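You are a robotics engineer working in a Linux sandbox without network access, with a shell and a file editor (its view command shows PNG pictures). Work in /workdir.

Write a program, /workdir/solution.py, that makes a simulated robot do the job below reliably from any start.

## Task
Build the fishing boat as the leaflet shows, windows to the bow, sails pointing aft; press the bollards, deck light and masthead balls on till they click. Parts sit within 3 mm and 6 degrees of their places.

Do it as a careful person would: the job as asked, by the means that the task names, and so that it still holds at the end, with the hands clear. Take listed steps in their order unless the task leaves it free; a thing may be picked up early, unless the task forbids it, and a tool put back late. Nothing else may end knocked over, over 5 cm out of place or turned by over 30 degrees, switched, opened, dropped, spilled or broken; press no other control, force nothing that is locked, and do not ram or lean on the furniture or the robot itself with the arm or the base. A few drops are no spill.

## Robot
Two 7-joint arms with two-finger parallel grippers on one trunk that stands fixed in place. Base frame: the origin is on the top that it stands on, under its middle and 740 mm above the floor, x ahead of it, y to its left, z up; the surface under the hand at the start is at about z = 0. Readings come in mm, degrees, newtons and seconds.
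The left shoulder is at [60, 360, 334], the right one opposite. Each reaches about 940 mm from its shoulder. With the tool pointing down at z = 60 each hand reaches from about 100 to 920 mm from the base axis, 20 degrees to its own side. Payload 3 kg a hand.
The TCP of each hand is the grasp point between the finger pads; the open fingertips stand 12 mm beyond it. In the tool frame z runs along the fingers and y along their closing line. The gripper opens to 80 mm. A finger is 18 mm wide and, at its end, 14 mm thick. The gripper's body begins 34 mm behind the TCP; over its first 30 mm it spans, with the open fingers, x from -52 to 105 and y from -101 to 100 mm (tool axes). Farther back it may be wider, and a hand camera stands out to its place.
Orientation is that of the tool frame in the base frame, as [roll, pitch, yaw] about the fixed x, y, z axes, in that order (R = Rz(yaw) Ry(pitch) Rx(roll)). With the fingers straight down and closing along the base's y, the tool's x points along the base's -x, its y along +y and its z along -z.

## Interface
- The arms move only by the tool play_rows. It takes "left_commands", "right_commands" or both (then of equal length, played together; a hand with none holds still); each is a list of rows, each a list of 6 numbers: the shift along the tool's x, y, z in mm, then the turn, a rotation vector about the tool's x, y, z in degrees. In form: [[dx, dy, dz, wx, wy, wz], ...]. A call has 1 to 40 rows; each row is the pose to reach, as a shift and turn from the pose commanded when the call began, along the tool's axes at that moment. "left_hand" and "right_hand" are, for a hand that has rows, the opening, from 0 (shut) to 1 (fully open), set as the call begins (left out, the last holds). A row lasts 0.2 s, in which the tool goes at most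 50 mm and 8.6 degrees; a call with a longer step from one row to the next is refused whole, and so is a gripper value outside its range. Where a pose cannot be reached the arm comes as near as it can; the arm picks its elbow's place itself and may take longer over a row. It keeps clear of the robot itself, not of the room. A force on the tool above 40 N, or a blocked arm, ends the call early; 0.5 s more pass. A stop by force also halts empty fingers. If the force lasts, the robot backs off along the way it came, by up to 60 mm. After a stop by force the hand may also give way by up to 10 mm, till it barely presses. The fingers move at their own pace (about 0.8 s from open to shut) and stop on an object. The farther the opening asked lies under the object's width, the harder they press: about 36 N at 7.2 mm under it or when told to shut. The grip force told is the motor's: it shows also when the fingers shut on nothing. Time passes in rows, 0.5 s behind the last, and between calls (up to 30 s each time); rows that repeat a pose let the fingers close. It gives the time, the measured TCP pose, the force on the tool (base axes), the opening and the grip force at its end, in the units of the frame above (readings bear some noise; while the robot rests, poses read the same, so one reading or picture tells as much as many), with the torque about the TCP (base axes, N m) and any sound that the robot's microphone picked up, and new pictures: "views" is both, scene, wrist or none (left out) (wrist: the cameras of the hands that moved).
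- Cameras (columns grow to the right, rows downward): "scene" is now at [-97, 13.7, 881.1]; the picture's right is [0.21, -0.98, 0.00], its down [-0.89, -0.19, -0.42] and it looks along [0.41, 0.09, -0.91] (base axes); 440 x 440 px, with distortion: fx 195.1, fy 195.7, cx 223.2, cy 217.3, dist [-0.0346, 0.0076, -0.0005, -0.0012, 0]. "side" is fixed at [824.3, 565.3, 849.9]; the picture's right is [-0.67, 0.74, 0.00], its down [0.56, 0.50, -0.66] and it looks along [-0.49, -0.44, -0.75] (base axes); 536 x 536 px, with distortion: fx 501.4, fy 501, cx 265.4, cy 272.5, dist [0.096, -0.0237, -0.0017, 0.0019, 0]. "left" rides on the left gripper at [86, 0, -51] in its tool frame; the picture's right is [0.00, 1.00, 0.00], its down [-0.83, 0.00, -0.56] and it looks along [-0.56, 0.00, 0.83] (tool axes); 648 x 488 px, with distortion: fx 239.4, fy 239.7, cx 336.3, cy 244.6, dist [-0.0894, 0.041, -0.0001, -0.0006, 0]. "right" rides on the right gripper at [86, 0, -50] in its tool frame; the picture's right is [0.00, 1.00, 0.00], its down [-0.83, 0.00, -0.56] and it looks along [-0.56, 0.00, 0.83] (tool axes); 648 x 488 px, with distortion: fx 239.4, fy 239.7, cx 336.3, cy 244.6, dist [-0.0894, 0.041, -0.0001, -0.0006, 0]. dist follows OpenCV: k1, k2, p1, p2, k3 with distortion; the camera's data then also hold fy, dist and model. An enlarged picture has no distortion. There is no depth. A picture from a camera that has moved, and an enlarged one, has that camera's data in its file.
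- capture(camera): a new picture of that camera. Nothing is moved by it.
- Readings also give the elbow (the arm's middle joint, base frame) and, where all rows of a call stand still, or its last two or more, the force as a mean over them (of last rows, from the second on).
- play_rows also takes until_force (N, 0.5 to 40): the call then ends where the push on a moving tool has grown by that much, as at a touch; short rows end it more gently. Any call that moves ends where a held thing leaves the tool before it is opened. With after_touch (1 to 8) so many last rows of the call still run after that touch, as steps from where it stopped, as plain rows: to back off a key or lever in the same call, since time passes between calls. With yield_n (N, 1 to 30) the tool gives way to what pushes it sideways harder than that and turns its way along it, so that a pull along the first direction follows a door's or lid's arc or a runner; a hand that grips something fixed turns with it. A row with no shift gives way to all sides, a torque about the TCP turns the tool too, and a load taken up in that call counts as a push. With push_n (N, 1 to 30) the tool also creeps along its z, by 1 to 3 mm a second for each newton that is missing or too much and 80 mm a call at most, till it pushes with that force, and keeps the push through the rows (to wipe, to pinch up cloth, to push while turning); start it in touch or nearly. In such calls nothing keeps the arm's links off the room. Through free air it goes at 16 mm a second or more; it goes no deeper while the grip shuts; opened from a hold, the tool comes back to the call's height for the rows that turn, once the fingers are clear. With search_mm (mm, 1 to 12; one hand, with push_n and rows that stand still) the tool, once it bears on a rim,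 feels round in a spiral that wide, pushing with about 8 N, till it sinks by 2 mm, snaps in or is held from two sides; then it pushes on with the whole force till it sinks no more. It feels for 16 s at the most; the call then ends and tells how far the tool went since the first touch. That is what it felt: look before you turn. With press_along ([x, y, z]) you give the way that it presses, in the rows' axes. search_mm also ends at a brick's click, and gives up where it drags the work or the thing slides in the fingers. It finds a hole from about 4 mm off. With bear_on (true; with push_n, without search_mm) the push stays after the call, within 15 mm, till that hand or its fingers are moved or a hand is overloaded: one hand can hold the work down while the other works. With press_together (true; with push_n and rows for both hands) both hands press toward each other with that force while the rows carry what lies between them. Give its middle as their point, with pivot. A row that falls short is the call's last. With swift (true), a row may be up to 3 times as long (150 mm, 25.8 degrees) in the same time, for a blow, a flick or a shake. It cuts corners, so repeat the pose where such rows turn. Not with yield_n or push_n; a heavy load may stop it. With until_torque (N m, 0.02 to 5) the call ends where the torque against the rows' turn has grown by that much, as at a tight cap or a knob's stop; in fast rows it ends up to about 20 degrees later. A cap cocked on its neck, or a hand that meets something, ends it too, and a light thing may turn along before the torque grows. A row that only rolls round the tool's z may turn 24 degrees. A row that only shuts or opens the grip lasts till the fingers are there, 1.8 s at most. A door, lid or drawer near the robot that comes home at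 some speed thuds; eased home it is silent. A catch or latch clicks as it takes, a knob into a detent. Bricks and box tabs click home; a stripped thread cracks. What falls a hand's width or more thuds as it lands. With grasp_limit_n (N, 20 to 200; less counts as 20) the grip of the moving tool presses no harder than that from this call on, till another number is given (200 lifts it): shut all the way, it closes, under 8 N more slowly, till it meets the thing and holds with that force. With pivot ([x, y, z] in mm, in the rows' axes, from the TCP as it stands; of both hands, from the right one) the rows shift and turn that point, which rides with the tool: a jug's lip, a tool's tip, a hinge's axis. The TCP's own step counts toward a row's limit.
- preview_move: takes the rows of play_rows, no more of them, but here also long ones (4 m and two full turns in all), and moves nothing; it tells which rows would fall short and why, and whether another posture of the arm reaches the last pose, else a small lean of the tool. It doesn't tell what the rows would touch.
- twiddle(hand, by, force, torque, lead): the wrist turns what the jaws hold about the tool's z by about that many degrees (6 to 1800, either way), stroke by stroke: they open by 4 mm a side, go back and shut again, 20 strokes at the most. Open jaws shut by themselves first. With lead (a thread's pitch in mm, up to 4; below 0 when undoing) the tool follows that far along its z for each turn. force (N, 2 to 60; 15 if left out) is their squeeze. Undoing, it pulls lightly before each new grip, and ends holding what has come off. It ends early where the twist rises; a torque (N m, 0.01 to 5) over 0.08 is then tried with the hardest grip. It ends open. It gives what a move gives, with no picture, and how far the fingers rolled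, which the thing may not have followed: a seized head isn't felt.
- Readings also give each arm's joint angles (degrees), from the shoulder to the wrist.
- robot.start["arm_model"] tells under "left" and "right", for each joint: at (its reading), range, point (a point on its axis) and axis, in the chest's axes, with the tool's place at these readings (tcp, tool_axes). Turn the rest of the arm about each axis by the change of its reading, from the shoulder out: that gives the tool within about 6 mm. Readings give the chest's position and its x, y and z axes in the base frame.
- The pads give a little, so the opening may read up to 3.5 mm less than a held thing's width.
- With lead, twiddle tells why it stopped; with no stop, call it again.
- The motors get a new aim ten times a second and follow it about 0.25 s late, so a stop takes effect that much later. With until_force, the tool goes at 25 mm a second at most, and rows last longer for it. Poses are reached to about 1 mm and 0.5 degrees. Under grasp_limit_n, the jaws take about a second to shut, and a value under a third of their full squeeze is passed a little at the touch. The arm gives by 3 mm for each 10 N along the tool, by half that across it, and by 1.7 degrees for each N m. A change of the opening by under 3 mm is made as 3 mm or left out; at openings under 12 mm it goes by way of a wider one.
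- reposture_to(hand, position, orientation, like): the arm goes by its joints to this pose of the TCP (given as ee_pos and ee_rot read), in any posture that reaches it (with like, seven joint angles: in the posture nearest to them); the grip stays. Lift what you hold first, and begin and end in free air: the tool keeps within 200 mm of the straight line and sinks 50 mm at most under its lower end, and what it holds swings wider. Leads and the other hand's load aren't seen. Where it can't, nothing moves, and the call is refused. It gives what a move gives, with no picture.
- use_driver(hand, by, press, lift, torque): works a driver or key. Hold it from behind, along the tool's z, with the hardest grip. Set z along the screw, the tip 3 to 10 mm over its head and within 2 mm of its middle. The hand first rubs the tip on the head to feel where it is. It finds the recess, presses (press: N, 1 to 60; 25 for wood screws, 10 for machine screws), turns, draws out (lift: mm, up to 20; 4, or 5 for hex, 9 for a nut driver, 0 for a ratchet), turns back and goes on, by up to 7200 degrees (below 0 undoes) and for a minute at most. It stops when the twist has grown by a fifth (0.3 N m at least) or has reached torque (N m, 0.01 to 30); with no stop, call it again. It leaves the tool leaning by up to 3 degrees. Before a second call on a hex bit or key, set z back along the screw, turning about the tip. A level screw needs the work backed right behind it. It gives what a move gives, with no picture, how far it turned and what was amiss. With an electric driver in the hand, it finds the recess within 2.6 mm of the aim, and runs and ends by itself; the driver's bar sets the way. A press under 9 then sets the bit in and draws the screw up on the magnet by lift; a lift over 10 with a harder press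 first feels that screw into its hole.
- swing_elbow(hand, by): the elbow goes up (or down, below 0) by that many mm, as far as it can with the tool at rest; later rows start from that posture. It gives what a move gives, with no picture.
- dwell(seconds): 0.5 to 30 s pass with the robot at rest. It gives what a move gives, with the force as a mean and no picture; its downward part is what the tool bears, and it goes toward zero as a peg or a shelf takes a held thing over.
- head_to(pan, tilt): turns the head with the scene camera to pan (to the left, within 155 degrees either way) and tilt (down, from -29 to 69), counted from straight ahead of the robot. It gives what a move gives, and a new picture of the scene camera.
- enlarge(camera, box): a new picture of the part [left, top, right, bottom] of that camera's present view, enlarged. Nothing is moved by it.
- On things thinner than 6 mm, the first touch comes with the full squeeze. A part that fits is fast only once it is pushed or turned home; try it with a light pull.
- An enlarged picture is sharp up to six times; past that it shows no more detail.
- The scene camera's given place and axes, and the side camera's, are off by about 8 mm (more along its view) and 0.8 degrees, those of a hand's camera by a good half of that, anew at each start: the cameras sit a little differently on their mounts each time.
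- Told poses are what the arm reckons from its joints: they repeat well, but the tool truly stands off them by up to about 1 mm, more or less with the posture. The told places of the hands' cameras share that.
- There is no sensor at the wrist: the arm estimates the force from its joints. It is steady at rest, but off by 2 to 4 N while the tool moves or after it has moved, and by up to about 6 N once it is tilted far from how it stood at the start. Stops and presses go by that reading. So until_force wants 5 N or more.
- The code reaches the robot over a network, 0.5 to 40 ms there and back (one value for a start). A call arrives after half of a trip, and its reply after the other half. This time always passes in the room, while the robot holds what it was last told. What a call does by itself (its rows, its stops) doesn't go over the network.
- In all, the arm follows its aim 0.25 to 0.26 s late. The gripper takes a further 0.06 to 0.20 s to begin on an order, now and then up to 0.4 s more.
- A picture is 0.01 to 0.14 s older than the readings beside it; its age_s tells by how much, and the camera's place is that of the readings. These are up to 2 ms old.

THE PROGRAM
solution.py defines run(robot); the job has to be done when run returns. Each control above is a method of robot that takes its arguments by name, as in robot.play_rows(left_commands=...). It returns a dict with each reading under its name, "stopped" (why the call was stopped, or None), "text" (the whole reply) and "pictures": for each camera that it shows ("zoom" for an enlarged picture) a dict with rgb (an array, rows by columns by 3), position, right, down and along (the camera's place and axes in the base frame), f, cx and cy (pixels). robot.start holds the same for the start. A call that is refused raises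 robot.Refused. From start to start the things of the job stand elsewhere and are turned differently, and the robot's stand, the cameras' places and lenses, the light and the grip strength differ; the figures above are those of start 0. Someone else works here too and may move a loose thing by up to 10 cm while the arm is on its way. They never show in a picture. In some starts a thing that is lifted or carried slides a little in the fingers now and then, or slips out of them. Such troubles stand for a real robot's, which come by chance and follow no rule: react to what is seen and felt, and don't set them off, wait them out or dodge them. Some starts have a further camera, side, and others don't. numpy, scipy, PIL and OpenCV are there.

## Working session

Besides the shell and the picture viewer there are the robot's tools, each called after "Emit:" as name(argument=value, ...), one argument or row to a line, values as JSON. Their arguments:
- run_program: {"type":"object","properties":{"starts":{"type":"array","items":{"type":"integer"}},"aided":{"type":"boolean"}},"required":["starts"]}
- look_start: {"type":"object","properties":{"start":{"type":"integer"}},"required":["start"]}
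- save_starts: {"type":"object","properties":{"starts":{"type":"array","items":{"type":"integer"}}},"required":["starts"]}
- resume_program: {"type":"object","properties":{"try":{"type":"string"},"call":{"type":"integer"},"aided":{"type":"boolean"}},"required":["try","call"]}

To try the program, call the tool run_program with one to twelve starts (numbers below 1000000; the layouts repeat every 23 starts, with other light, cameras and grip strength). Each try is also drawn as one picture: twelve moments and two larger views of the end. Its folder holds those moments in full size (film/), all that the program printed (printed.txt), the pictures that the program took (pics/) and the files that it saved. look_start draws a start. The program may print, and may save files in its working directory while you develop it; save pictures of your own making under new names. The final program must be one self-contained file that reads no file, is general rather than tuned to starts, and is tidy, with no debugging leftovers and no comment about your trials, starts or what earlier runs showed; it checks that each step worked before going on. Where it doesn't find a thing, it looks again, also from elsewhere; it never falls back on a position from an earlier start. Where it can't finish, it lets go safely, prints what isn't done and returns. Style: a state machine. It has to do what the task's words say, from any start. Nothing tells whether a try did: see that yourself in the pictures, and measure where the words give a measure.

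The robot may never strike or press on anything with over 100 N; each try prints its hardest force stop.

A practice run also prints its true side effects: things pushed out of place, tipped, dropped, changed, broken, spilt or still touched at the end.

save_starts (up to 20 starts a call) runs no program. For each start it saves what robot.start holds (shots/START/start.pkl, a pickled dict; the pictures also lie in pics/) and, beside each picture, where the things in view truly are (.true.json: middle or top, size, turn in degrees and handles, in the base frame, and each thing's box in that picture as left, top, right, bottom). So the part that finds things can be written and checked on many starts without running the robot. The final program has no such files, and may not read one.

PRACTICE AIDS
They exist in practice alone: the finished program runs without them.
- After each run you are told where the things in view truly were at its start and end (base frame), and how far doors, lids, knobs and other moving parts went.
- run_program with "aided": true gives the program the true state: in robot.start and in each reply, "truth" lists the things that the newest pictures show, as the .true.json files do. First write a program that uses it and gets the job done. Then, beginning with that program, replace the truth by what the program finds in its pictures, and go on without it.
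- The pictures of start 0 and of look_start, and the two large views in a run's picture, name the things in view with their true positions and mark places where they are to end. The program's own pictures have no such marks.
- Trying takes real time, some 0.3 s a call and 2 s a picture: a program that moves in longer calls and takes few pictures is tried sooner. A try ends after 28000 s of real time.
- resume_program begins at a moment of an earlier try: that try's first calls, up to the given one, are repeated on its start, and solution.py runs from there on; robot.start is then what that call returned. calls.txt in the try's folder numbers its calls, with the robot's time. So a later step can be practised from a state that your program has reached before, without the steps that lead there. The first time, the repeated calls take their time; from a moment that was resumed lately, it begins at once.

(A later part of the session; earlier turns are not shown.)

View /workdir/v/e0.png

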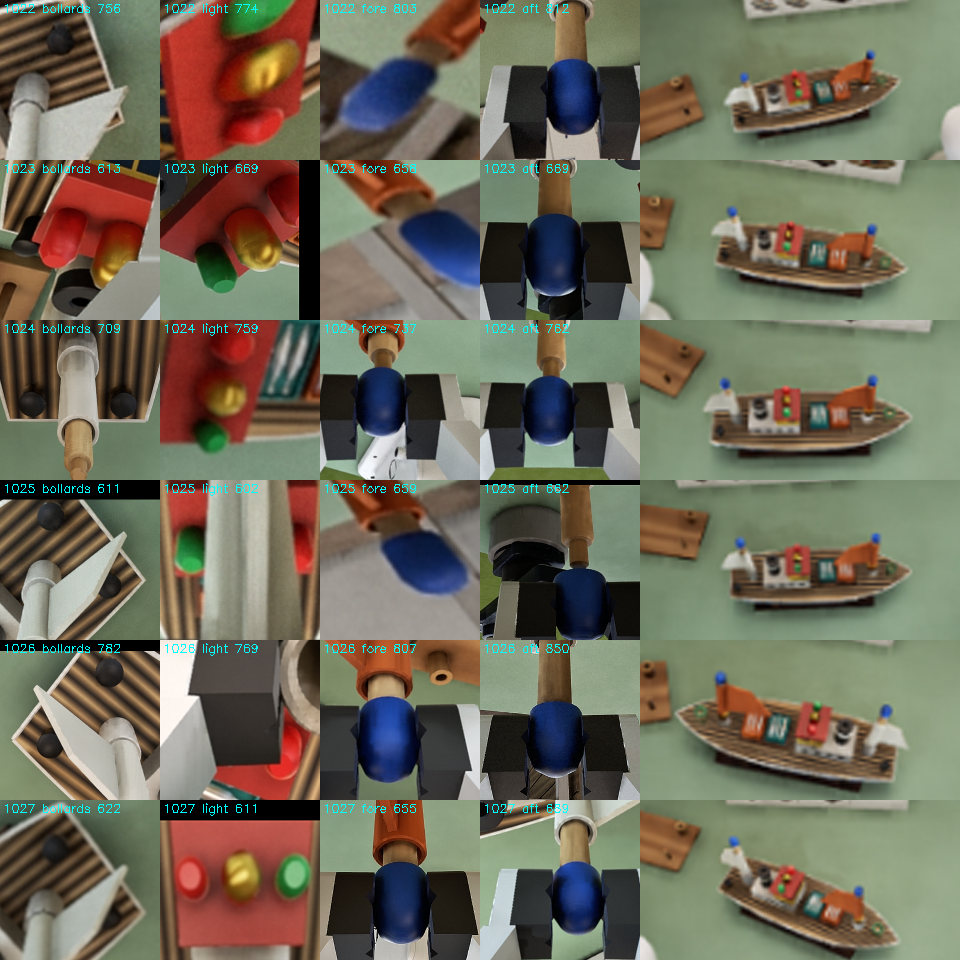

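View /workdir/v/e1.png

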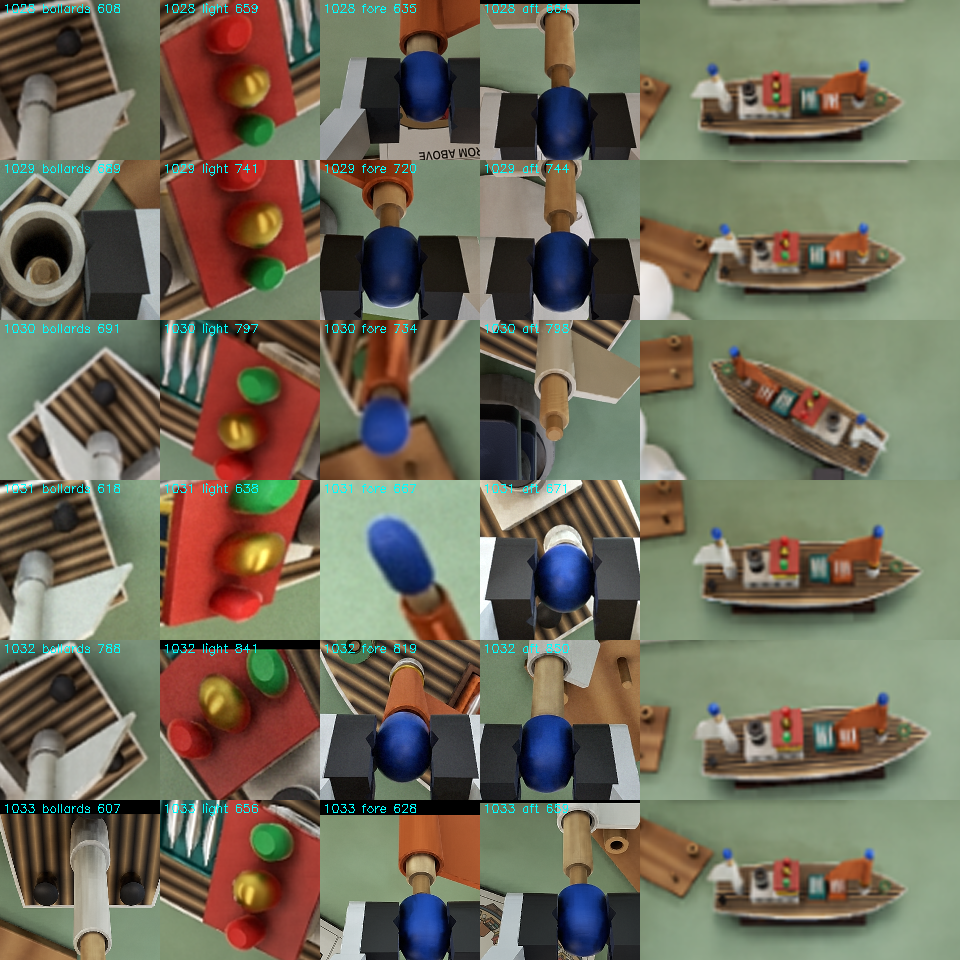

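```bash
cd /workdir && cat > dev/e2.py <<'E'
# bollard check: e2.py RUNNO "start:x,y,yaw" ...  (views taken while the aft mast is sighted/checked)
import sys,glob,json,os,numpy as np,cv2
sys.path.insert(0,'/workdir'); from solution import *
no=int(sys.argv[1]); ims=[]; S=200
for a in sys.argv[2:]:
    st,r=a.split(':'); x,y,yaw=map(float,r.split(',')); H=frame([x,y,0],yaw)@frame([139-WINCH_PEG,0,0]); d='/workdir/runs/%03d_start%s'%(no,st)
    js=sorted((j for j in glob.glob(d+'/pics/*.json') if 'true' not in j),key=lambda j:-int(os.path.basename(j).split('_')[0]))
    p=carry(H,np.array((STERN_PEGS,0,70.))); R=48; c=[]
    for j in js[:len(js)//3]:
        pic=json.load(open(j)); pic['rgb']=cv2.imread(j[:-5]+'.png'); v=View(pic); z=(p-v.eye)@v.pose[:3,2]
        if z>20 and v.frames(p[None],0.8*R*v.focal[0]/z)[0]:
            e=carry(inverse(H),v.eye)
            c.append((min(v.focal[0]/z,1.5)+0.6*(e[0]<-170),j,pic,v,z))
    c.sort(key=lambda o:-o[0]); out=[]
    for o in c:
        if all(np.linalg.norm(o[3].eye-q[3].eye)>60 for q in out): out.append(o)
    for _,j,pic,v,z in (out*2)[:2]:
        cc=v.project(p); s=S/2/(R*v.focal[0]/z); im=cv2.warpAffine(pic['rgb'],np.array([[s,0,S/2-s*cc[0]],[0,s,S/2-s*cc[1]]]),(S,S),flags=cv2.INTER_CUBIC)
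        cv2.putText(im,st+' '+os.path.basename(j)[:-5],(3,12),0,.4,(255,255,0),1); ims.append(im)
while len(ims)%6: ims.append(0*ims[0])
cv2.imwrite('/workdir/v/e2.png',np.vstack([np.hstack(ims[i:i+6]) for i in range(0,len(ims),6)]))
E
python3 dev/e2.py 50 1022:284,-111,-90 1023:258,48,-89 1024:295,3,-88 1025:285,-11,-90 1026:278,78,91 1027:286,65,-112 1028:285,-11,-90 1029:234,77,-87 1030:195,75,62 1031:285,-11,-90 1032:256,-40,-95 1033:285,-10,-90; grep -v "s play_rows$\|s reposture_to$\|s enlarge$\|s capture$" runs/050_start1022/calls.txt | head; grep "== plan\|BLOCKED\|transfer:" runs/049_start256/log.txt | sed -n '/green side lamp/,$p' | cut -c1-200 | head -50
```

```text
[57]   transfer: ASIDE green side lamp left cost 25.1 (pick 21.7 place 3.4) w13/80 grip [ 2.7  0.  16.6][-1, -28, -1, 1, 0, -3] tilt 48 slant 48/48 q [-15.  -1.  -6. 168.   9.  61.   5.] -> [ 70.  49.
[57]   transfer: left cost 3.4 (pick 0.9 place 2.5) w13/25 grip [ 0.   0.  14.5] tilt 0 slant 0/0 q [58. 43. -1. 92.  1. 45. 71.] -> [ 51. -24.   0. 167.   0.  37.  67.] z 142 idle 0 0.1s
[57] == plan winch drum t=68 m367
[57]   transfer: NONE 0.0s
[57]   transfer: left cost 2.2 (pick 1.5 place 0.7) w22/34 grip [-0. -0. 20.] tilt 0 slant 0/0 q [ 69.  30.   0. 115.  -0.  36.  99.] -> [ 61.  12.   2. 138.  -1.  31.  19.] z 82 idle 0 0.2s
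[79] == plan port bollard t=123 m367
[79]   transfer: NONE 0.0s
[79]   transfer: right cost 6.7 (pick 5.5 place 0.3) w15/27 grip [ 1.  -0.  16.9] tilt 15 slant 15/15 q [  47.   32.    6.  110.    8.   51. -148.] -> [  60.   37.    6.   94.    1.   63. -161.] z 79 
[110] == plan starboard bollard t=160 m367
[110]   transfer: NONE 0.0s
[110]   transfer: right cost 9.2 (pick 6.1 place 3.0) w15/27 grip [-1.   0.  16.9] tilt 15 slant 15/15 q [  23.   69.   63.   93.  -64.   50. -197.] -> [  39.   28.   30.  123.  -20.   19. -188.] z 79
[140] == plan orange fish load t=194 m367
[140]   transfer: NONE 0.0s
[140]   transfer: right cost 7.4 (pick 5.0 place 2.4) w32/44 grip [  0.  -17.   25.9] tilt 15 slant 15/15 q [  47.   28.    1.  115.   13.   49. -147.] -> [  54.    6.   -1.  142.   18.   42. -142.] z
[163] == plan teal fish load t=221 m367
[163]   transfer: NONE 0.0s
[163]   transfer: right cost 6.0 (pick 1.2 place 4.7) w44/56 grip [-0.  0. 26.] tilt 0 slant 0/0 q [  29.    8.    2.  151.   -1.   21. -146.] -> [   8.   10.   50.  144.  -15.   30. -199.] z 88 idle 
[185] == plan deckhouse t=250 m367
[185]   transfer: NONE 0.0s
[185]   transfer: NONE 0.0s
[185]   transfer: ASIDE deckhouse left cost 16.4 (pick 14.3 place 0.5) w54/80 grip [-29.    0.   23.1][-1, -2, 0, -17, 2, -22] tilt 20 slant 22/20 q [  49.   68.   42.   58.  -22.   78. -145.] -> [  6
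[185]   transfer: right cost 11.6 (pick 9.0 place 2.6) w54/66 grip [-25.9   0.   28.5] tilt 28 slant 28/28 q [ 13.  -4.  -7. 164.  22.  46.  18.] -> [ 64.  26.   6. 101. -12.  79. -15.] z 90 idle 0 4.
[205] == plan deckhouse t=297 m367
[205]   transfer: NONE 0.0s
[205]   transfer: left cost 9.9 (pick 3.2 place 6.6) w54/66 grip [ 0.  0. 29.] tilt 0 slant 0/0 q [  47.   43.   26.   94.  -24.   48. -127.] -> [ 32. -25.  16. 167.  11.  37. -51.] z 91 idle 0 3.6s
[209] == plan deckhouse t=306 m367
[209]   transfer: NONE 0.0s
[209]   transfer: left cost 9.5 (pick 2.9 place 6.6) w54/66 grip [ 0.  0. 29.] tilt 0 slant 0/0 q [  42.   44.   32.   96.  -30.   49. -123.] -> [ 32. -25.  16. 167.  11.  37. -51.] z 91 idle 0 2.9s
[235] == plan smokestack t=345 m367
[235]   transfer: NONE 0.0s
[235]   transfer: right cost 3.3 (pick 2.0 place 0.5) w25/37 grip [-0.  0. 38.] tilt 0 slant 0/0 q [ 13.   3.   3. 155.  -0.  22. -59.] -> [ 67.  13.  -1. 126.   0.  41. -85.] z 126 idle 0 0.3s
[262] == plan wheelhouse t=379 m367
[262]   transfer: NONE 0.0s
[262]   transfer: right cost 3.7 (pick 1.8 place 1.9) w46/58 grip [-0.  0. 32.] tilt 0 slant 0/0 q [  40.   16.   -2.  137.    1.   28. -169.] -> [ 70.   6.  -7. 134.   1.  40. -28.] z 120 idle 0 0.2s
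[288] == plan cabin roof t=415 m367
[288]   transfer: NONE 0.0s
[288]   transfer: right cost 15.7 (pick 12.8 place 2.9) w58/70 grip [ 2.6 -0.  15.8] tilt 40 slant 40/40 q [ 66.  -2.   7. 167.  10.  55.   4.] -> [ 63.  27.   7. 102. -16.  89. -14.] z 136 idle 0 0.4
[312] == plan deck light t=445 m367
[312]   transfer: NONE 0.0s
[312]   transfer: NONE 0.0s
[312]   transfer: ASIDE deck light right cost 26.0 (pick 13.3 place 12.7) w16/77 grip [-8.   0.  -0.3][-1, 24, 0, 2, 0, 2] tilt 99 slant 9/9 q [  -1.   57.   78.  141.  -67.   63. -137.] -> [  19.   -
[312]   transfer: left cost 4.7 (pick 1.5 place 2.5) w16/28 grip [-6.1  0.  13. ] tilt 90 slant 0/90 q [64. 42.  1. 93. -1. 44. 95.] -> [ 24.  31.   4. 119.  32. 116.  17.] z 141 idle 0 0.3s
[334] == plan deck light t=492 m367
[334]   transfer: NONE 0.0s
[334]   transfer: left cost 5.4 (pick 1.5 place 2.5) w16/28 grip [-6.1  0.  13. ] tilt 90 slant 0/90 q [64. 42.  1. 93. -1. 44. 95.] -> [ 24.  31.   4. 119.  32. 116.  17.] z 141 idle 0 0.3s
[370] == plan red side lamp t=536 m367
[370]   transfer: NONE 0.0s
[370]   transfer: left cost 3.8 (pick 2.4 place 1.4) w13/25 grip [ 0.  -0.  14.5] tilt 0 slant 0/0 q [  1.   3.  -0. 162.   0.  15.  91.] -> [ 46. -19.   1. 162.   0.  36.  47.] z 143 idle 0 0.1s
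[393] == plan green side lamp t=564 m367
[393]   transfer: NONE 0.1s
```

View /workdir/v/e2.png

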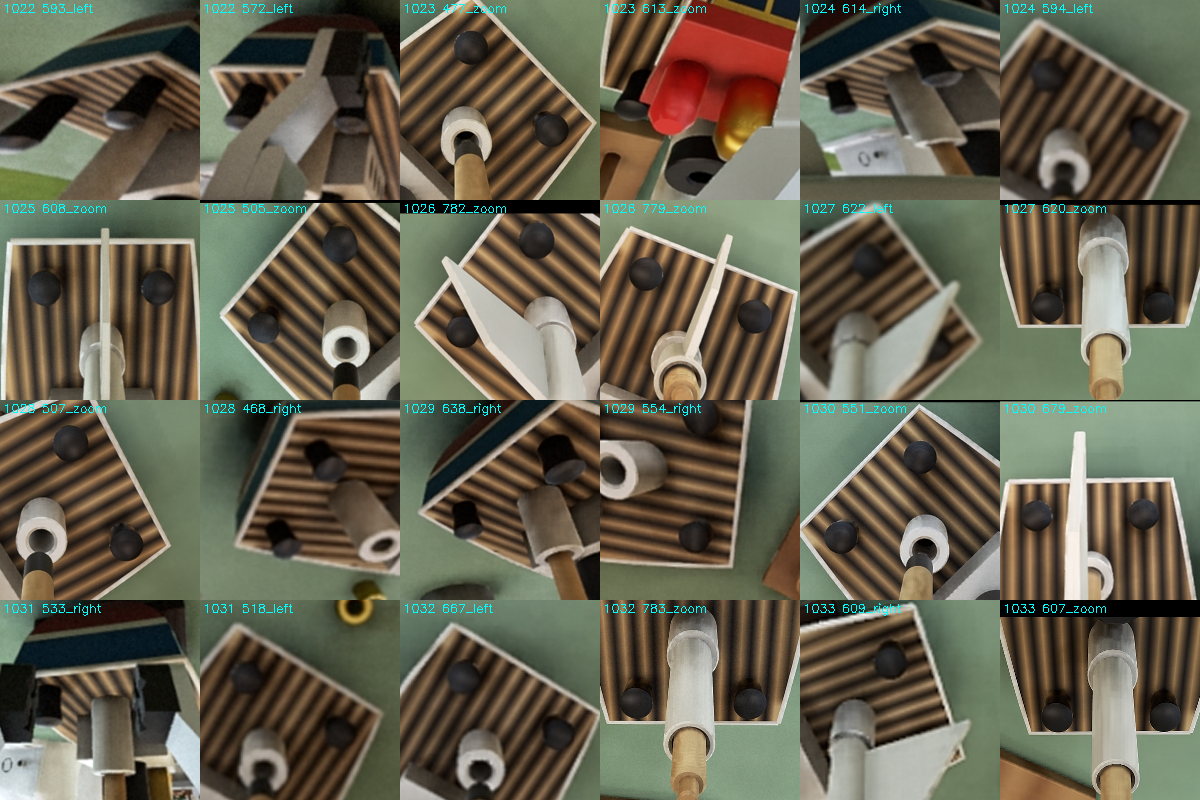

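```bash
cd /workdir && python3 - <<'E'
import re
L=[l.split() for l in open('runs/050_start1022/calls.txt')]
s=''
for l in L:
    n=int(l[0]); 
    if n%100==1: s+='\n%4d %6s '%(n,l[1])
    s+={'play_rows':'.','reposture_to':'R','enlarge':'z','capture':'C'}.get(l[3],'?')
print(s)
E
sed -n '/^\[393\] == plan green/,/^\[39[4-9]\] == approach/p' runs/049_start256/log.txt | cut -c1-170 | head -24; grep -n "ASIDE green\|== plan" runs/049_start256/log.txt | tail -22 | cut -c1-220; cat dev/m2.py | head -30
```

```text
   1    1.9 RRRRzRRCzRCzRCzCzzzzzzzzzRRRCzRCzRCzCzzRRRCzzzzRRRCzzzzzRRR.Cz.z.z..RzCz.z.z....zRR.Czz.z.z..RzCz.z.
 101  141.0 ....z......RRRR.Cz.z.z..RRRRzCz.z......z..........RRRR.Cz.z.z..RRzCz.z........z..zRR.Czzz.z.z..RRzCz
 201  239.6 .z....zRRRR.Cz.z.z..RRzCz.z.z....zRR.Cz.z.z..RRzCz.z.....z...zRRR.Cz.z.z..RRzCz.z....zRRRR.Cz.z.z..R
 301  372.6 RRRRzR....RRRR.Cz.z.z..RRRzCz.z....zRRRR.Cz.z.z..RRRRRzCz.z.z.....z.Cz.z.....z.Cz.z....z.Cz.z.RRzCz.
 401  472.9 z.....z.Cz.z.....z.Cz.z.z....z.Cz.z.z....z.Cz.z.z.....z.Cz.z....z.Cz.z....z.Cz.z.z.z............RRRR
 501  550.5 RR.Czz.z.z..RRRzCz.z....zRR.Czzz.z.z..RRRz....R.Czz.z.z..RRzCz.z.z....zR.Cz.z.z..RzCz.z.z...z...zRRR
 601  669.7 RR.Cz.z.z..RRzCz.z....zRRRR.Cz.z.z..Rz.Cz.z....zRRR.Czz.z.z..RRRz.Cz.z....zRCzRRRR.Cz.z.z..RRz.Cz.z.
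 701  825.0 ...zRCzRRRR.Cz.z.z..Rz.Cz.z.z........RR.Cz.z.z..Rz.Cz.z.....z.......R
[393] == plan green side lamp t=564 m367
[393]   transfer: NONE 0.1s
[393]   transfer: NONE 0.0s
[393] BLOCKED no way to bring the green side lamp to its place
[393] == recover fore mast t=564 m367
[393] == search fore mast t=564 m367
[393]   find: left 1 legs p1.0 to [  0. -45.   0. 105.   0. 120. -45.] tcp [274. 360. 672.] 0.0s
[395]   find: right 1 legs p1.0 to [ 69.  32.   1.  89.  13.  56. -77.] tcp [276. 318. 235.] 0.0s
[398]   track: hull True (287.28 55.76 0.02 | yaw -89.4 lean 0.0) 0.2s
[398]   track: rack True (299.83 481.09 0.00 | yaw -65.5 lean 0.0) 0.1s
[398] == search fore mast t=576 m367
[398] == plan fore mast t=576 m367
[398]   transfer: left cost 6.5 (pick 4.9 place 0.8) w10/22 grip [  1.    0.  115.9] tilt 15 slant 15/15 q [-16. -21.   2. 160.   4.  56.   8.] -> [ 58.   1.   1. 131.   
[398] == approach fore mast t=576 m367
359:[205] == plan deckhouse t=297 m367
369:[209] == plan deckhouse t=306 m367
406:[235] == plan smokestack t=345 m367
442:[262] == plan wheelhouse t=379 m367
479:[288] == plan cabin roof t=415 m367
511:[312] == plan deck light t=445 m367
536:[334] == plan deck light t=492 m367
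579:[370] == plan red side lamp t=536 m367
612:[393] == plan green side lamp t=564 m367
623:[398] == plan fore mast t=576 m367
656:[423] == plan green side lamp t=612 m367
667:[428] == plan aft mast t=624 m367
699:[453] == plan green side lamp t=660 m367
710:[458] == plan mast collar t=673 m367
742:[481] == plan green side lamp t=704 m367
751:[484] == plan orange sail t=712 m367
786:[514] == plan green side lamp t=760 m367
788:[514]   transfer: ASIDE green side lamp right cost 25.2 (pick 21.3 place 3.0) w13/41 grip [-4.2 -0.  15.5][-1, 6, -1, -6, 0, 6] tilt 49 slant 49/49 q [50. 64. 29. 67. 28. 57. 72.] -> [ 14.  29.   1. 119.  11.  81.   
812:[535] == plan green side lamp t=801 m367
843:[559] == plan white sail t=825 m367
880:[590] == plan fore masthead ball t=876 m367
916:[618] == plan aft masthead ball t=912 m367
# m2.py RUN:call ... : plan view of the world at a snapshot, round the loose parts
exec(open('/workdir/dev/p2.py').read().split("def routes")[0])
def snap(spec):
    n,c=spec.split(':'); d=[d for d in map(json.loads,open(rundir(n)+'/snaps.jsonl')) if d['call']<=int(c)][-1]
    b=Builder(Fake(n)); W=b.world; b.by=restore(W,d); b.cramped={}
    for h in b.hands.values(): W.postures[h.arm]=np.array(d['hands'][h.name]['q']); W.openings[h.arm]=80
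    b.scout.bare=np.unpackbits(np.frombuffer(bytes.fromhex(d['bare']),np.uint8))[:len(b.scout.bare)]>0
    b.todo=[s for s in STEPS if s.name not in d['done']]; b.snap=d
    return b
def plan_view(b,label,extra=(),S=0.5):
    W=b.world; im=np.full((int(800*S),int(1000*S),3),255,np.uint8)
    px=lambda P:np.c_[(680-P[:,1])*S,(740-P[:,0])*S].astype(np.int32)
    for shape,pose,col in [(t.shape,t.pose,(0,0,0) if t not in W.parts.values() else (200,0,0) if t.parent else (0,0,255)) for t in W.things([W.head])]+list(extra):
        for s in shape.solids: cv2.polylines(im,[cv2.convexHull(px(carry(pose,s.reshape(-1,3))))],True,col,1)
    cv2.rectangle(im,*map(tuple,px(W.table).tolist()),(0,150,0),1); cv2.putText(im,label,(5,15),0,0.5,(0,0,0),1)
    return im
if __name__=='__main__':
    cv2.imwrite('v/a.png',np.hstack([plan_view(snap(a),a) for a in A]))
```

```bash
cd /workdir && python3 dev/g1.py 50_1022 284 -67 143 22 365 530 36 zoom
```

```text
45
```

View /workdir/v/a.png

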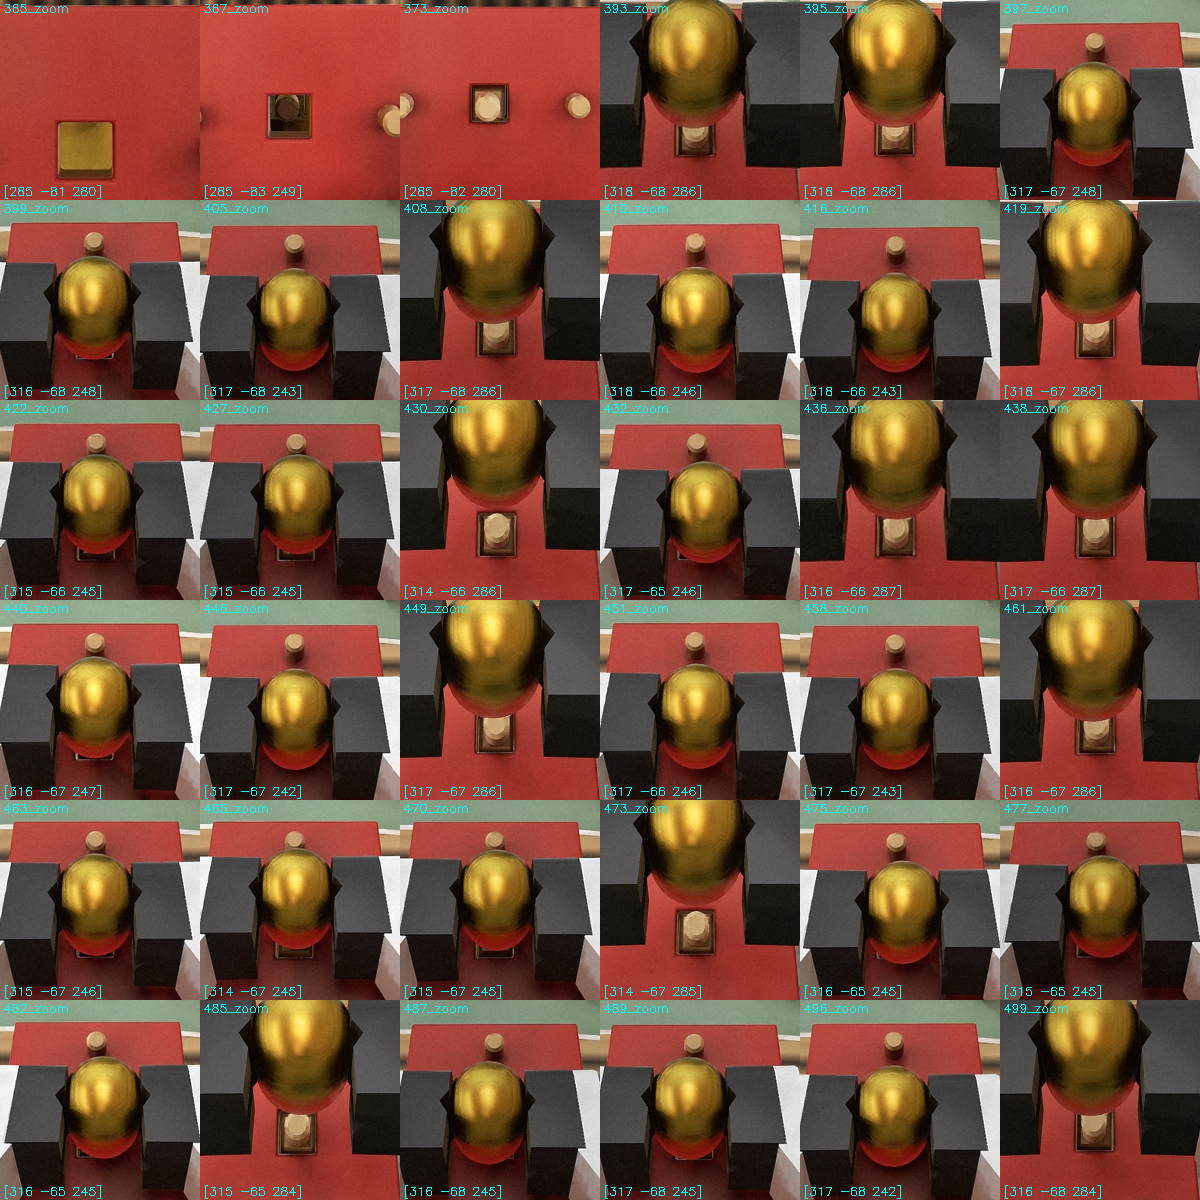

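```bash
cd /workdir && cat src/h_hand.py | sed -n 1,237p
```

```text
# ---------------------------------------------------------------- moving and looking

NARROWEST_VIEW = 36.0       # the radius that an enlarged picture covers at least
STANDSTILL = [[0.0] * 6]
PRESS_STEP = 1.4            # adds about 3 N against something hard


class Trouble(Exception):
    """Something did not go as planned."""


class Blocked(Trouble):
    """A move could not be planned, was refused, or did not arrive."""


class Slipped(Trouble):
    """The held part has left the fingers, or twisted between them."""


class Hand:
    """One arm with its gripper and camera. Every reply of the robot keeps the world's postures up to date."""

    def __init__(self, robot, world, arm):
        self.robot, self.world, self.arm, self.name = robot, world, arm, arm.name
        self.correction = np.eye(4)     # from the camera's pose as told to its true one
        self.green = TABLE_GREEN        # the table's colour in its latest pictures
        self.load = None                # the part held
        self.grip = None                # the tool's pose in that part's axes
        self.first_grip = None          # the same, before the part could sag or slide
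        self.held_width = 0.0           # the opening just after it was gripped
        self.clicked = False            # whether a click was heard since
        self.way_out = -np.inf          # while the fingers are among things: the height to go straight back to
        self.lean = 0.0                 # how far from upright that way is
        self.astray = False             # the robot has picked another posture than the one that the route asked for
        self.idle_force = np.zeros(3)   # what the force reads with nothing touched
        self.note(robot.start)
        self.mount = inverse(self.pose) @ View(robot.start["pictures"][self.name]).told
        self.lens = robot.start["pictures"][self.name]

    def note(self, reply):
        self.force = np.array(reply[f"{self.name}_ft_force"], float)
        self.clicked |= any(word in str(reply.get("heard")) for word in ("snap", "click"))
        turn = Rotation.from_euler("xyz", reply[f"{self.name}_ee_rot"], degrees=True)
        self.stand(frame(reply[f"{self.name}_ee_pos"], rotation=turn.as_matrix()))
        self.world.postures[self.arm] = np.array(reply[f"{self.name}_joint angles"], float)
        self.world.openings[self.arm] = float(reply[f"{self.name}_grip_width"])
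        if self.load and self.opening < self.held_width - 3.5:
            raise Slipped(f"a part slipped in the {self.name} hand")
        return reply

    def stand(self, pose):
        self.pose = pose
        if self.load:
            self.load.put(pose @ inverse(self.grip))

    @property
    def opening(self):
        return self.world.openings[self.arm]

    def call(self, control, **arguments):
        try:
            return getattr(self.robot, control)(**arguments)
        except self.robot.Refused as refusal:
            raise Blocked(str(refusal)) from refusal

    def spheres(self):
        """The arm with what it holds."""
        points = carry(inverse(self.grip), self.load.shape.surface(16)) if self.load else []
        held = np.array([(TOOL, point, 1, 0, 5, 0) for point in points], SPHERE)
        return np.concatenate([self.arm.opened(self.opening), held])

    def stands_at(self, posture):
        return np.abs(posture - self.world.postures[self.arm]).max() < 5 and gap(self.pose, self.arm.tool(posture)) < 2

    def travel(self, posture):
        """Goes to a posture along a route that keeps clear of the world, and by another where that one fails."""
        if self.stands_at(posture):
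            return
        for _ in range(6):
            router = Router(self.world, self.arm, posture, self.spheres(), [self.load])
            route, self.astray = router.find(), False
            if route is None:
                break
            if all(self.swing(goal, router) for goal in route):
                return
        raise Blocked(f"no free way for the {self.name} arm")

    def swing(self, goal, router):
        """Goes straight in the joints, by stages; tells whether the robot took them all and the way stayed clear."""
        start = self.world.postures[self.arm]
        line = np.linspace(start, goal, 2 + int(np.abs(goal - start)[:6].max() / 12.5))[1:]
        while len(line):
            stages = list(dict.fromkeys(min(stage, len(line) - 1) for stage in (3, 1, 5)))
            if self.astray and not router.clear(self.world.postures[self.arm], line[stages[0]]):
                return False
            taken = next((stage for stage in stages if self.reposture(line[stage])), None)
            if taken is None and not self.creep(line[0]):
                self.world.refused[self.arm].append(line[0])
                return False
            line = line[(taken or 0) + 1:]
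        return True

    def creep(self, q):
        """Follows the tool's path to a posture near by in rows, which may come closer to the robot's own body."""
        start = self.world.postures[self.arm]
        count = 1 + int(np.abs(q - start) @ np.maximum(LEVERS / 30, 0.125))
        rows = [six_of(inverse(self.arm.tool(start)) @ self.arm.tool(stop)).tolist()
                for stop in np.linspace(start, q, min(count, 40) + 1)[1:]]
        self.play(rows, until_force=15)
        return gap(self.pose, self.arm.tool(q)) < 4

    def reposture(self, q):
        """Goes to a posture near by; tells whether the robot took it."""
        pose, before = self.arm.tool(q), self.world.postures[self.arm]
        orientation = Rotation.from_matrix(pose[:3, :3]).as_euler("xyz", degrees=True)
        try:
            reply = self.robot.reposture_to(hand=self.name, position=pose[:3, 3].tolist(),
                                            orientation=orientation.tolist(), like=q.tolist())
        except self.robot.Refused:
            return False
        self.world.trails[self.arm] = [*self.world.trails[self.arm][-5:], before]
        self.note(reply)
        self.astray = np.abs(q - self.world.postures[self.arm]).max() > 4
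        if gap(self.pose, pose) > 8:
            self.world.refused[self.arm].append(q)
            raise Blocked(f"the {self.name} arm stopped on its way: {reply['stopped']}")
        return True

    def rows(self, goal, step):
        way = inverse(self.pose) @ goal
        whole = np.r_[way[:3, 3], spin_of(way)]
        count = math.ceil(max(np.linalg.norm(whole[:3]) / step, np.linalg.norm(whole[3:]) / 6, 1))
        return np.linspace(0, whole, min(count, 40) + 1)[1:].tolist()

    def play(self, rows, opening=None, **options):
        options[f"{self.name}_commands"] = rows
        if opening is not None:
            options[f"{self.name}_hand"] = float(np.clip(opening / 80, 0, 1))
        return self.note(self.call("play_rows", **options))

    def glide(self, goal, step=20.0, opening=None, **options):
        """Goes in a straight line, `step` mm a row; tells whether it arrived."""
        stopped = self.play(self.rows(goal, step), opening, **options)["stopped"]
        return gap(self.pose, goal) < (2 if stopped else 5)

    def grope(self, goal, step, force):
        """Glides till it arrives or gets no farther, since a light force also shows now and then in free air."""
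        for _ in range(4):
            start = self.pose
            if self.glide(goal, step, until_force=force) or gap(start, self.pose) < 2:
                break

    def dive(self, lean=0.0):
        """Notes from where it is going down among things."""
        self.way_out, self.lean = self.pose[2, 3], lean

    def grasp(self, part, pose, hold):
        """Shuts the fingers on a part that lies at that pose; tells whether they hold something of its width."""
        if hold["dip"]:
            self.glide(raised(self.pose, -hold["dip"]), 1, until_force=5)
        self.play(STANDSTILL, 0)
        if not -4.5 < self.opening - hold["width"] < 3:
            return False
        astray = six_of(inverse(pose @ hold["stance"]) @ self.pose)
        self.grip = self.first_grip = hold["grip"] @ nudge(astray * [1, 0, 1, 0, 1, 0])
        self.load, self.held_width, self.clicked = part, self.opening, False
        self.stand(self.pose)
        return True

    def still_holds(self):
        """Lets the fingers shut after a slip; tells whether the part has only twisted between them."""
        self.held_width = 0.0
        self.play(STANDSTILL, 0)
        self.held_width = self.opening
        return self.opening > 1.2

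    def release(self, opening):
        self.load = None
        self.play(STANDSTILL, opening)

    def let_go(self, opening, pose, parent=None):
        """Leaves the held part at that pose, and goes straight up to the height that it came from."""
        self.load.put(pose, parent)
        self.release(opening)
        self.withdraw()

    def withdraw(self, **options):
        """Goes straight up out from among things; tells whether it got there."""
        rise = self.way_out - self.pose[2, 3]
        free = rise < 1 or self.glide(raised(self.pose, rise, self.lean), 12, **options)
        self.way_out = -np.inf
        return free

    def tare(self):
        """Notes what the force reads after a free move downwards."""
        self.idle_force = self.force

    def jog(self, shift):
        """Moves the aim by a shift in the base frame; tells whether the robot stopped, and gave way, instead."""
        return self.play([[*(shift @ self.pose[:3, :3]), 0.0, 0.0, 0.0]])["stopped"]

    def press(self, force, travel):
        """Pushes down by small steps till it hears a click, reaches that force or has sunk that far; then eases off.

        It gives way to the sideways force that comes from the arm's bending.
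        """
        start = aim = self.pose[2, 3]
        for _ in range(26):
            push = self.force - self.idle_force
            if self.clicked or push[2] > force or start - self.pose[2, 3] > travel:
                break
            if self.jog([*(0.15 * push[:2]), -PRESS_STEP]):
                return
            aim -= PRESS_STEP
        self.jog(0.8 * max(self.pose[2, 3] - aim, 0) * UP)

    def look(self, points=None, margin=0.0):
        """A picture: the camera's whole view, or the part of it that shows base-frame points with a margin."""
        if points is None:
            picture = self.call("capture", camera=self.name)["pictures"][self.name]
        else:
            whole, points = View(self.lens), np.atleast_2d(points)
            whole.pose = self.pose @ self.mount @ self.correction
            ways = circle(1, 0, count=4) @ whole.pose[:3, :3].T
            pixels = whole.project(np.r_[(points[:, None] + margin * ways).reshape(-1, 3),
                                         points.mean(0) + NARROWEST_VIEW * ways])
            size = whole.size * np.clip(np.max(np.ptp(pixels, axis=0) / whole.size), 1 / 6, 1)
            corner = np.clip((pixels.min(0) + pixels.max(0) - size) / 2, 0, whole.size - size)
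            box = np.r_[corner, corner + size].round().astype(int).tolist()
            picture = self.call("enlarge", camera=self.name, box=box)["pictures"]["zoom"]
        view = View(picture, self.correction)
        view.tool = view.told @ inverse(self.mount)
        view.robot = [self.world.beads(self.arm, False), self.world.beads(self.world.other(self.arm)),
                      (PALM, view.tool), *((FINGER, view.tool @ pose) for pose in finger_poses(self.opening))]
        self.stand(view.tool)
        return view.balance(self.green)
```

```bash
cd /workdir && for f in runs/0[34]*/log.txt; do for p in "deck light" "port bollard" "starboard bollard" "fore masthead" "aft masthead"; do n=$(grep -c "== press $p" $f); if [ $n -gt 1 ]; then echo -n "$(basename $(dirname $f) | sed 's/start//'):${p:0:4}:$n  "; fi; done; done; echo; ls runs/0[34]*/log.txt | wc -l; grep -n "DECK_LIGHT =" -A4 src/d_kit.py; grep -n "SQUARE_POST" src/d_kit.py | head
```

```text
030_16:deck:3  030_18:deck:2  030_19:aft :2  031_49:deck:4  031_53:deck:4  031_61:deck:3  034_56:deck:3  034_62:deck:2  034_63:deck:3  034_75:fore:3  034_77:deck:2  035_19:star:2  035_96:deck:3  035_96:port:4  036_117:deck:4  036_120:deck:8  036_128:deck:2  036_129:deck:8  036_133:deck:8  036_21:deck:8  036_3:deck:5  036_96:deck:7  037_146:deck:8  037_150:deck:8  038_162:deck:8  038_164:deck:8  038_171:deck:4  038_179:deck:2  043_187:deck:8  043_189:deck:6  043_191:deck:8  043_191:fore:2  043_195:deck:4  043_201:deck:8  046_1012:deck:8  046_1015:deck:2  046_209:aft :3  046_216:fore:7  046_222:port:2  048_230:deck:2  
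131
166:DECK_LIGHT = Kind(Shape([lathe([(7.5, 0), (7.9, 1.5), (7.9, 14.9), (6.8, 17), (5.3, 19), (2.3, 20.2)])],
167-                        [circle(3.95, 0)], step=0.6),
168-                  ("gold",), widths=(16,), holds=(11, 13), grippable=(0, 15), clicks=True,
169-                  ways=(LIES, STANDS, UPENDED, ON_DOME))
170-MAST = Kind(Shape([peg(5, 18.2, 130), peg(2.9, 130, 139.6)], plain=[lathe([(5, 0), (5, 18.2)])]),
12:SQUARE_POST, ROUND_POST, AFT_SOCKET, STERN_PEGS = -43, -90, -135.6, -164.6
26:              peg(4, DECK, 80, WINCH_PEG), peg(4, DECK, 120, ROUND_POST), block(8, 8, DECK, 126, SQUARE_POST),
27:              peg(2.95, 126, 136, SQUARE_POST), peg(3, DECK, 71, STERN_PEGS, 26), peg(3, DECK, 71, STERN_PEGS, -26),
194:CABIN_ROOF = Step("cabin roof", ROOF, (SQUARE_POST, 0, 120), 16)
203:    Step("deckhouse", DECKHOUSE, ((SQUARE_POST + ROUND_POST) / 2, 0, DECK), 74),
205:    Step("wheelhouse", WHEELHOUSE, (SQUARE_POST, 0, 88), 48),
207:    Step("deck light", DECK_LIGHT, (SQUARE_POST, 0, 128), 9.7),
208:    Step("red side lamp", lamp("red"), (SQUARE_POST, 20.5, 128), 7, on=CABIN_ROOF),
209:    Step("green side lamp", lamp("green"), (SQUARE_POST, -20.5, 128), 7, on=CABIN_ROOF),
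```

```bash
cd /workdir && cat > dev/v1.py <<'E'
import re,glob,sys,numpy as np
name=sys.argv[1]; seat={'deck light':128,'bollard':62,'masthead ball':192}[name]
for f in sorted(glob.glob('runs/03[6-9]*/log.txt')+glob.glob('runs/0[45]*/log.txt')):
    L=open(f).read().split('\n'); out=[]; i=0; seatz=None
    while i<len(L):
        m=re.search(r'measure_seat: \(([-\d.]+) ([-\d.]+) ([-\d.]+)',L[i])
        if m: seatz=float(m[3])
        m=re.search(r'measure_grip.*part \(([-\d.]+) ([-\d.]+) ([-\d.]+) .*lean ([\d.]+)',L[i])
        if m: pz=float(m[3]); lean=float(m[4]); tz=lastz
        m=re.search(r'-> \[([-\d.]+), ([-\d.]+), ([-\d.]+)\] F \[([-\d.]+), ([-\d.]+), ([-\d.]+)\]',L[i])
        if m: lastz=float(m[3]); lastF=float(m[6])
        if re.search(r'== press .*'+name,L[i]):
            F0=lastF; seq=[]; j=i+1
            while j<len(L) and '] == ' not in L[j]:
                m=re.search(r'-> \[([-\d.]+), ([-\d.]+), ([-\d.]+)\] F \[([-\d.]+), ([-\d.]+), ([-\d.]+)\]',L[j])
                if m: seq.append('%.1f/%.0f%s'%(float(m[3])-tz+pz-seatz,float(m[6])-F0,'!' if 'snap' in L[j] else ''))
                if 'measure_grip' in L[j]: seq.append('|')
                j+=1
            out.append('L%.0f '%lean+' '.join(seq))
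        i+=1
    if len(out)>=int(sys.argv[2]) and len(out)<=int(sys.argv[3]):
        print(f.split('/')[1],len(out))
        for o in (out if len(sys.argv)>4 else dict.fromkeys([out[0],out[-1]])): print('    ',o)
E
python3 dev/v1.py "deck light" 8 20 | head -60; python3 dev/v1.py "deck light" 1 1 | grep -v start | tail -24
```

```text
036_start120 8
     L0 7.5/-2 7.5/4 7.5/8 7.0/11 6.8/1 |
     L0 7.9/-2 7.9/4 7.9/7 7.4/10 6.6/14 5.9/16 3.7/14 2.3/14! 2.3/3
036_start129 8
     L0 7.6/1 7.6/4 7.6/7 6.8/12 6.8/4 |
     L0 6.6/0 6.6/4 6.6/7 6.1/12 5.2/14 5.1/16 4.0/19 2.6/17 0.6/16! 0.6/2
036_start133 8
     L0 6.8/2 6.8/5 6.8/8 6.4/12 6.4/4 |
     L0 6.6/2 6.6/6 6.3/8 5.7/11 5.2/13 4.6/16 3.4/17 1.9/17 0.6/17 -0.8/17 -2.4/17 -2.4/4 | -2.4/8 -2.5/12 -2.8/18 -3.0/22 -3.0/27 -3.1/31 -3.1/8 |
036_start21 8
     L0 7.5/-1 7.5/4 7.5/7 6.6/10 6.6/1 |
     L0 7.5/0 7.5/4 7.5/7 6.4/11 6.0/13 5.4/15 3.3/14 2.2/14! 2.2/4
037_start146 8
     L0 6.9/-0 6.9/3 6.9/6 5.9/9 5.7/10 5.7/2 |
     L0 6.8/-0 6.8/3 6.8/6 6.1/10 5.8/11 4.9/14 2.2/11! 2.2/3
037_start150 8
     L0 7.2/-3 7.2/1 7.2/8 6.9/10 6.9/1 |
     L0 6.1/-4 6.1/0 6.1/8 5.8/10 4.9/12 3.4/13 2.3/12! 2.4/-0
038_start162 8
     L0 6.4/0 6.4/3 6.4/6 6.0/11 6.0/3 |
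     L0 6.2/0 6.2/4 6.2/7 5.6/13 5.3/14 4.5/16 3.9/19 2.1/16 0.3/16! 0.2/4
038_start164 8
     L0 6.1/0 6.1/4 6.1/8 5.8/10 5.8/0 |
     L0 7.1/-1 7.1/3 7.1/7 6.3/11 5.9/13 5.0/15 2.7/13 1.6/13 0.6/13! 0.6/2
043_start187 8
     L0 6.7/-2 6.7/3 6.6/6 5.7/11 5.7/-0 |
     L0 6.4/-1 6.4/4 6.4/8 6.2/11 5.4/14 4.2/18 2.6/16 1.5/16 0.1/15! 0.1/5
043_start191 8
     L0 6.4/-1 6.4/3 6.2/10 6.2/0 |
     L0 5.7/0 5.7/4 5.7/8 5.0/13 4.7/14 4.1/17 2.1/16 0.9/16! 0.9/4
043_start201 8
     L0 6.9/1 6.9/5 6.7/9 6.1/12 6.1/5 |
     L0 7.0/-2 7.0/4 6.9/8 6.5/12 5.7/14 5.0/17 4.2/19 1.9/16 0.7/16! 0.7/4
046_start1012 8
     L0 8.5/0 8.5/4 8.5/8 8.2/11 8.3/1 |
     L0 6.5/-0 6.5/4 6.5/8 5.3/13 4.9/14 4.4/16 2.9/17 1.9/19 1.2/20 -1.8/15! -1.8/4
     L0 5.5/-1 5.5/2 5.5/5 5.5/8 5.3/10 5.3/1 | 5.3/4 5.3/6 5.2/10 4.8/11 4.3/13 3.8/14 3.0/16 2.7/17 2.3/18 -0.3/16! -0.7/-2
     L0 6.6/2 6.7/6 6.3/8 5.7/10 5.7/2 | 5.7/8 5.2/10 4.5/13 2.0/11 1.0/10! 1.0/3
     L0 6.1/-2 6.1/3 6.0/6 5.7/8 5.0/12 5.0/-1 | 5.0/2 5.0/10 4.7/12 3.0/12 1.2/11! 1.2/2
     L0 6.7/-0 6.7/3 6.5/9 6.2/10 6.2/1 | 6.2/3 6.2/9 5.7/12 4.9/14 4.4/17 1.4/14! 1.4/4
     L0 4.7/-1 4.7/4 4.6/7 3.9/11 3.9/-1 | 3.9/3 3.9/11 3.5/13 2.0/14 1.0/14 -0.4/14 -1.5/14 -1.5/1 |
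     L0 5.9/1 5.8/5 5.7/8 4.6/10 4.6/5 | 4.6/8 4.3/10 3.8/12 1.4/10 0.2/11! 0.2/4
     L0 6.8/0 6.8/4 6.7/8 5.7/11 5.8/1 | 5.8/4 5.6/11 4.8/14 3.9/16 2.9/16 -0.0/11 -1.1/11! -1.1/5
     L0 7.0/-2 6.9/2 6.9/5 4.2/4 4.2/6 3.8/11 3.8/2 | 3.8/6 3.8/9 3.5/12 1.1/11! 1.1/2
     L0 5.1/0 5.0/4 5.0/8 4.7/10 4.7/0 | 4.7/4 4.3/11 3.7/13 2.3/13 1.1/13 -0.6/14! -0.5/5
     L0 9.8/-3 9.7/1 8.2/2 7.4/5 6.9/8 5.9/9 5.9/4 | 5.9/7 5.9/9 5.5/12 2.9/11 1.5/10! 1.5/4
     L0 4.4/-1 4.4/4 4.3/8 3.8/13 3.8/0 | 3.8/4 3.8/12 3.5/14 2.8/17 1.0/15 -0.1/17! -0.5/3
     L0 7.0/-0 7.0/4 7.0/7 5.8/11 5.8/4 | 5.8/7 5.8/10 5.5/12 5.0/16 4.2/18 1.8/15! 1.7/6
     L0 6.3/-1 6.3/3 6.3/8 5.7/12 5.7/-0 | 5.7/8 5.7/11 5.3/14 4.2/16 2.3/16 1.8/16 0.3/16 -1.0/16 -1.0/2 |
     L0 5.7/-1 5.7/3 5.7/7 4.7/12 4.7/3 | 4.7/9 4.6/12 4.2/13 3.1/14 1.6/17 0.3/15 -1.2/15 -1.4/4 |
     L0 5.9/-0 5.9/3 5.8/9 5.2/10 5.3/3 | 5.3/6 5.2/9 5.0/11 4.3/14 3.5/18 1.8/15 0.2/16! 0.2/6
     L0 6.0/-2 6.1/1 6.0/4 5.2/9 5.0/11 5.0/1 | 4.9/6 4.9/8 4.5/14 4.3/15 2.1/15 0.8/14! 0.8/2
     L0 5.0/-3 5.0/0 5.0/8 4.6/10 4.6/1 | 4.6/5 4.3/11 3.6/11 2.5/12 1.4/12 0.0/14! 0.0/5
     L0 5.9/-2 5.9/-1 5.8/6 5.2/9 3.4/8 1.8/9! 1.8/0
     L0 5.8/-1 5.7/6 5.7/7 5.6/10 5.6/1 | 5.6/5 5.4/11 4.7/13 4.0/16 3.8/18 1.6/16 0.3/17! 0.3/4
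     L0 6.7/0 6.7/4 6.5/8 5.9/12 5.9/4 | 5.9/8 5.7/12 5.1/15 4.0/16 2.4/16 1.1/16 -0.1/16 -1.6/16 -1.6/4 |
     L0 7.0/-2 7.0/3 6.9/6 6.5/10 6.5/-1 | 6.5/7 6.2/10 5.2/13 4.7/16 2.7/15 1.5/15! 1.5/4
     L0 4.6/0 4.6/4 4.6/8 4.1/10 4.1/1 | 4.1/4 3.8/11 3.3/12 2.2/14 0.9/14 -0.2/14! -0.2/5
     L0 6.5/-0 6.5/4 6.5/8 6.1/11 6.1/1 | 6.1/8 6.0/11 5.5/13 4.7/16 2.8/16 2.0/16! 2.0/4
     L0 5.8/-2 5.8/3 5.7/6 4.8/9 4.4/13 4.4/0 | 4.4/7 4.4/11 4.0/14 2.4/15 0.8/14 -0.4/13 -1.9/13 -1.9/2 |
```

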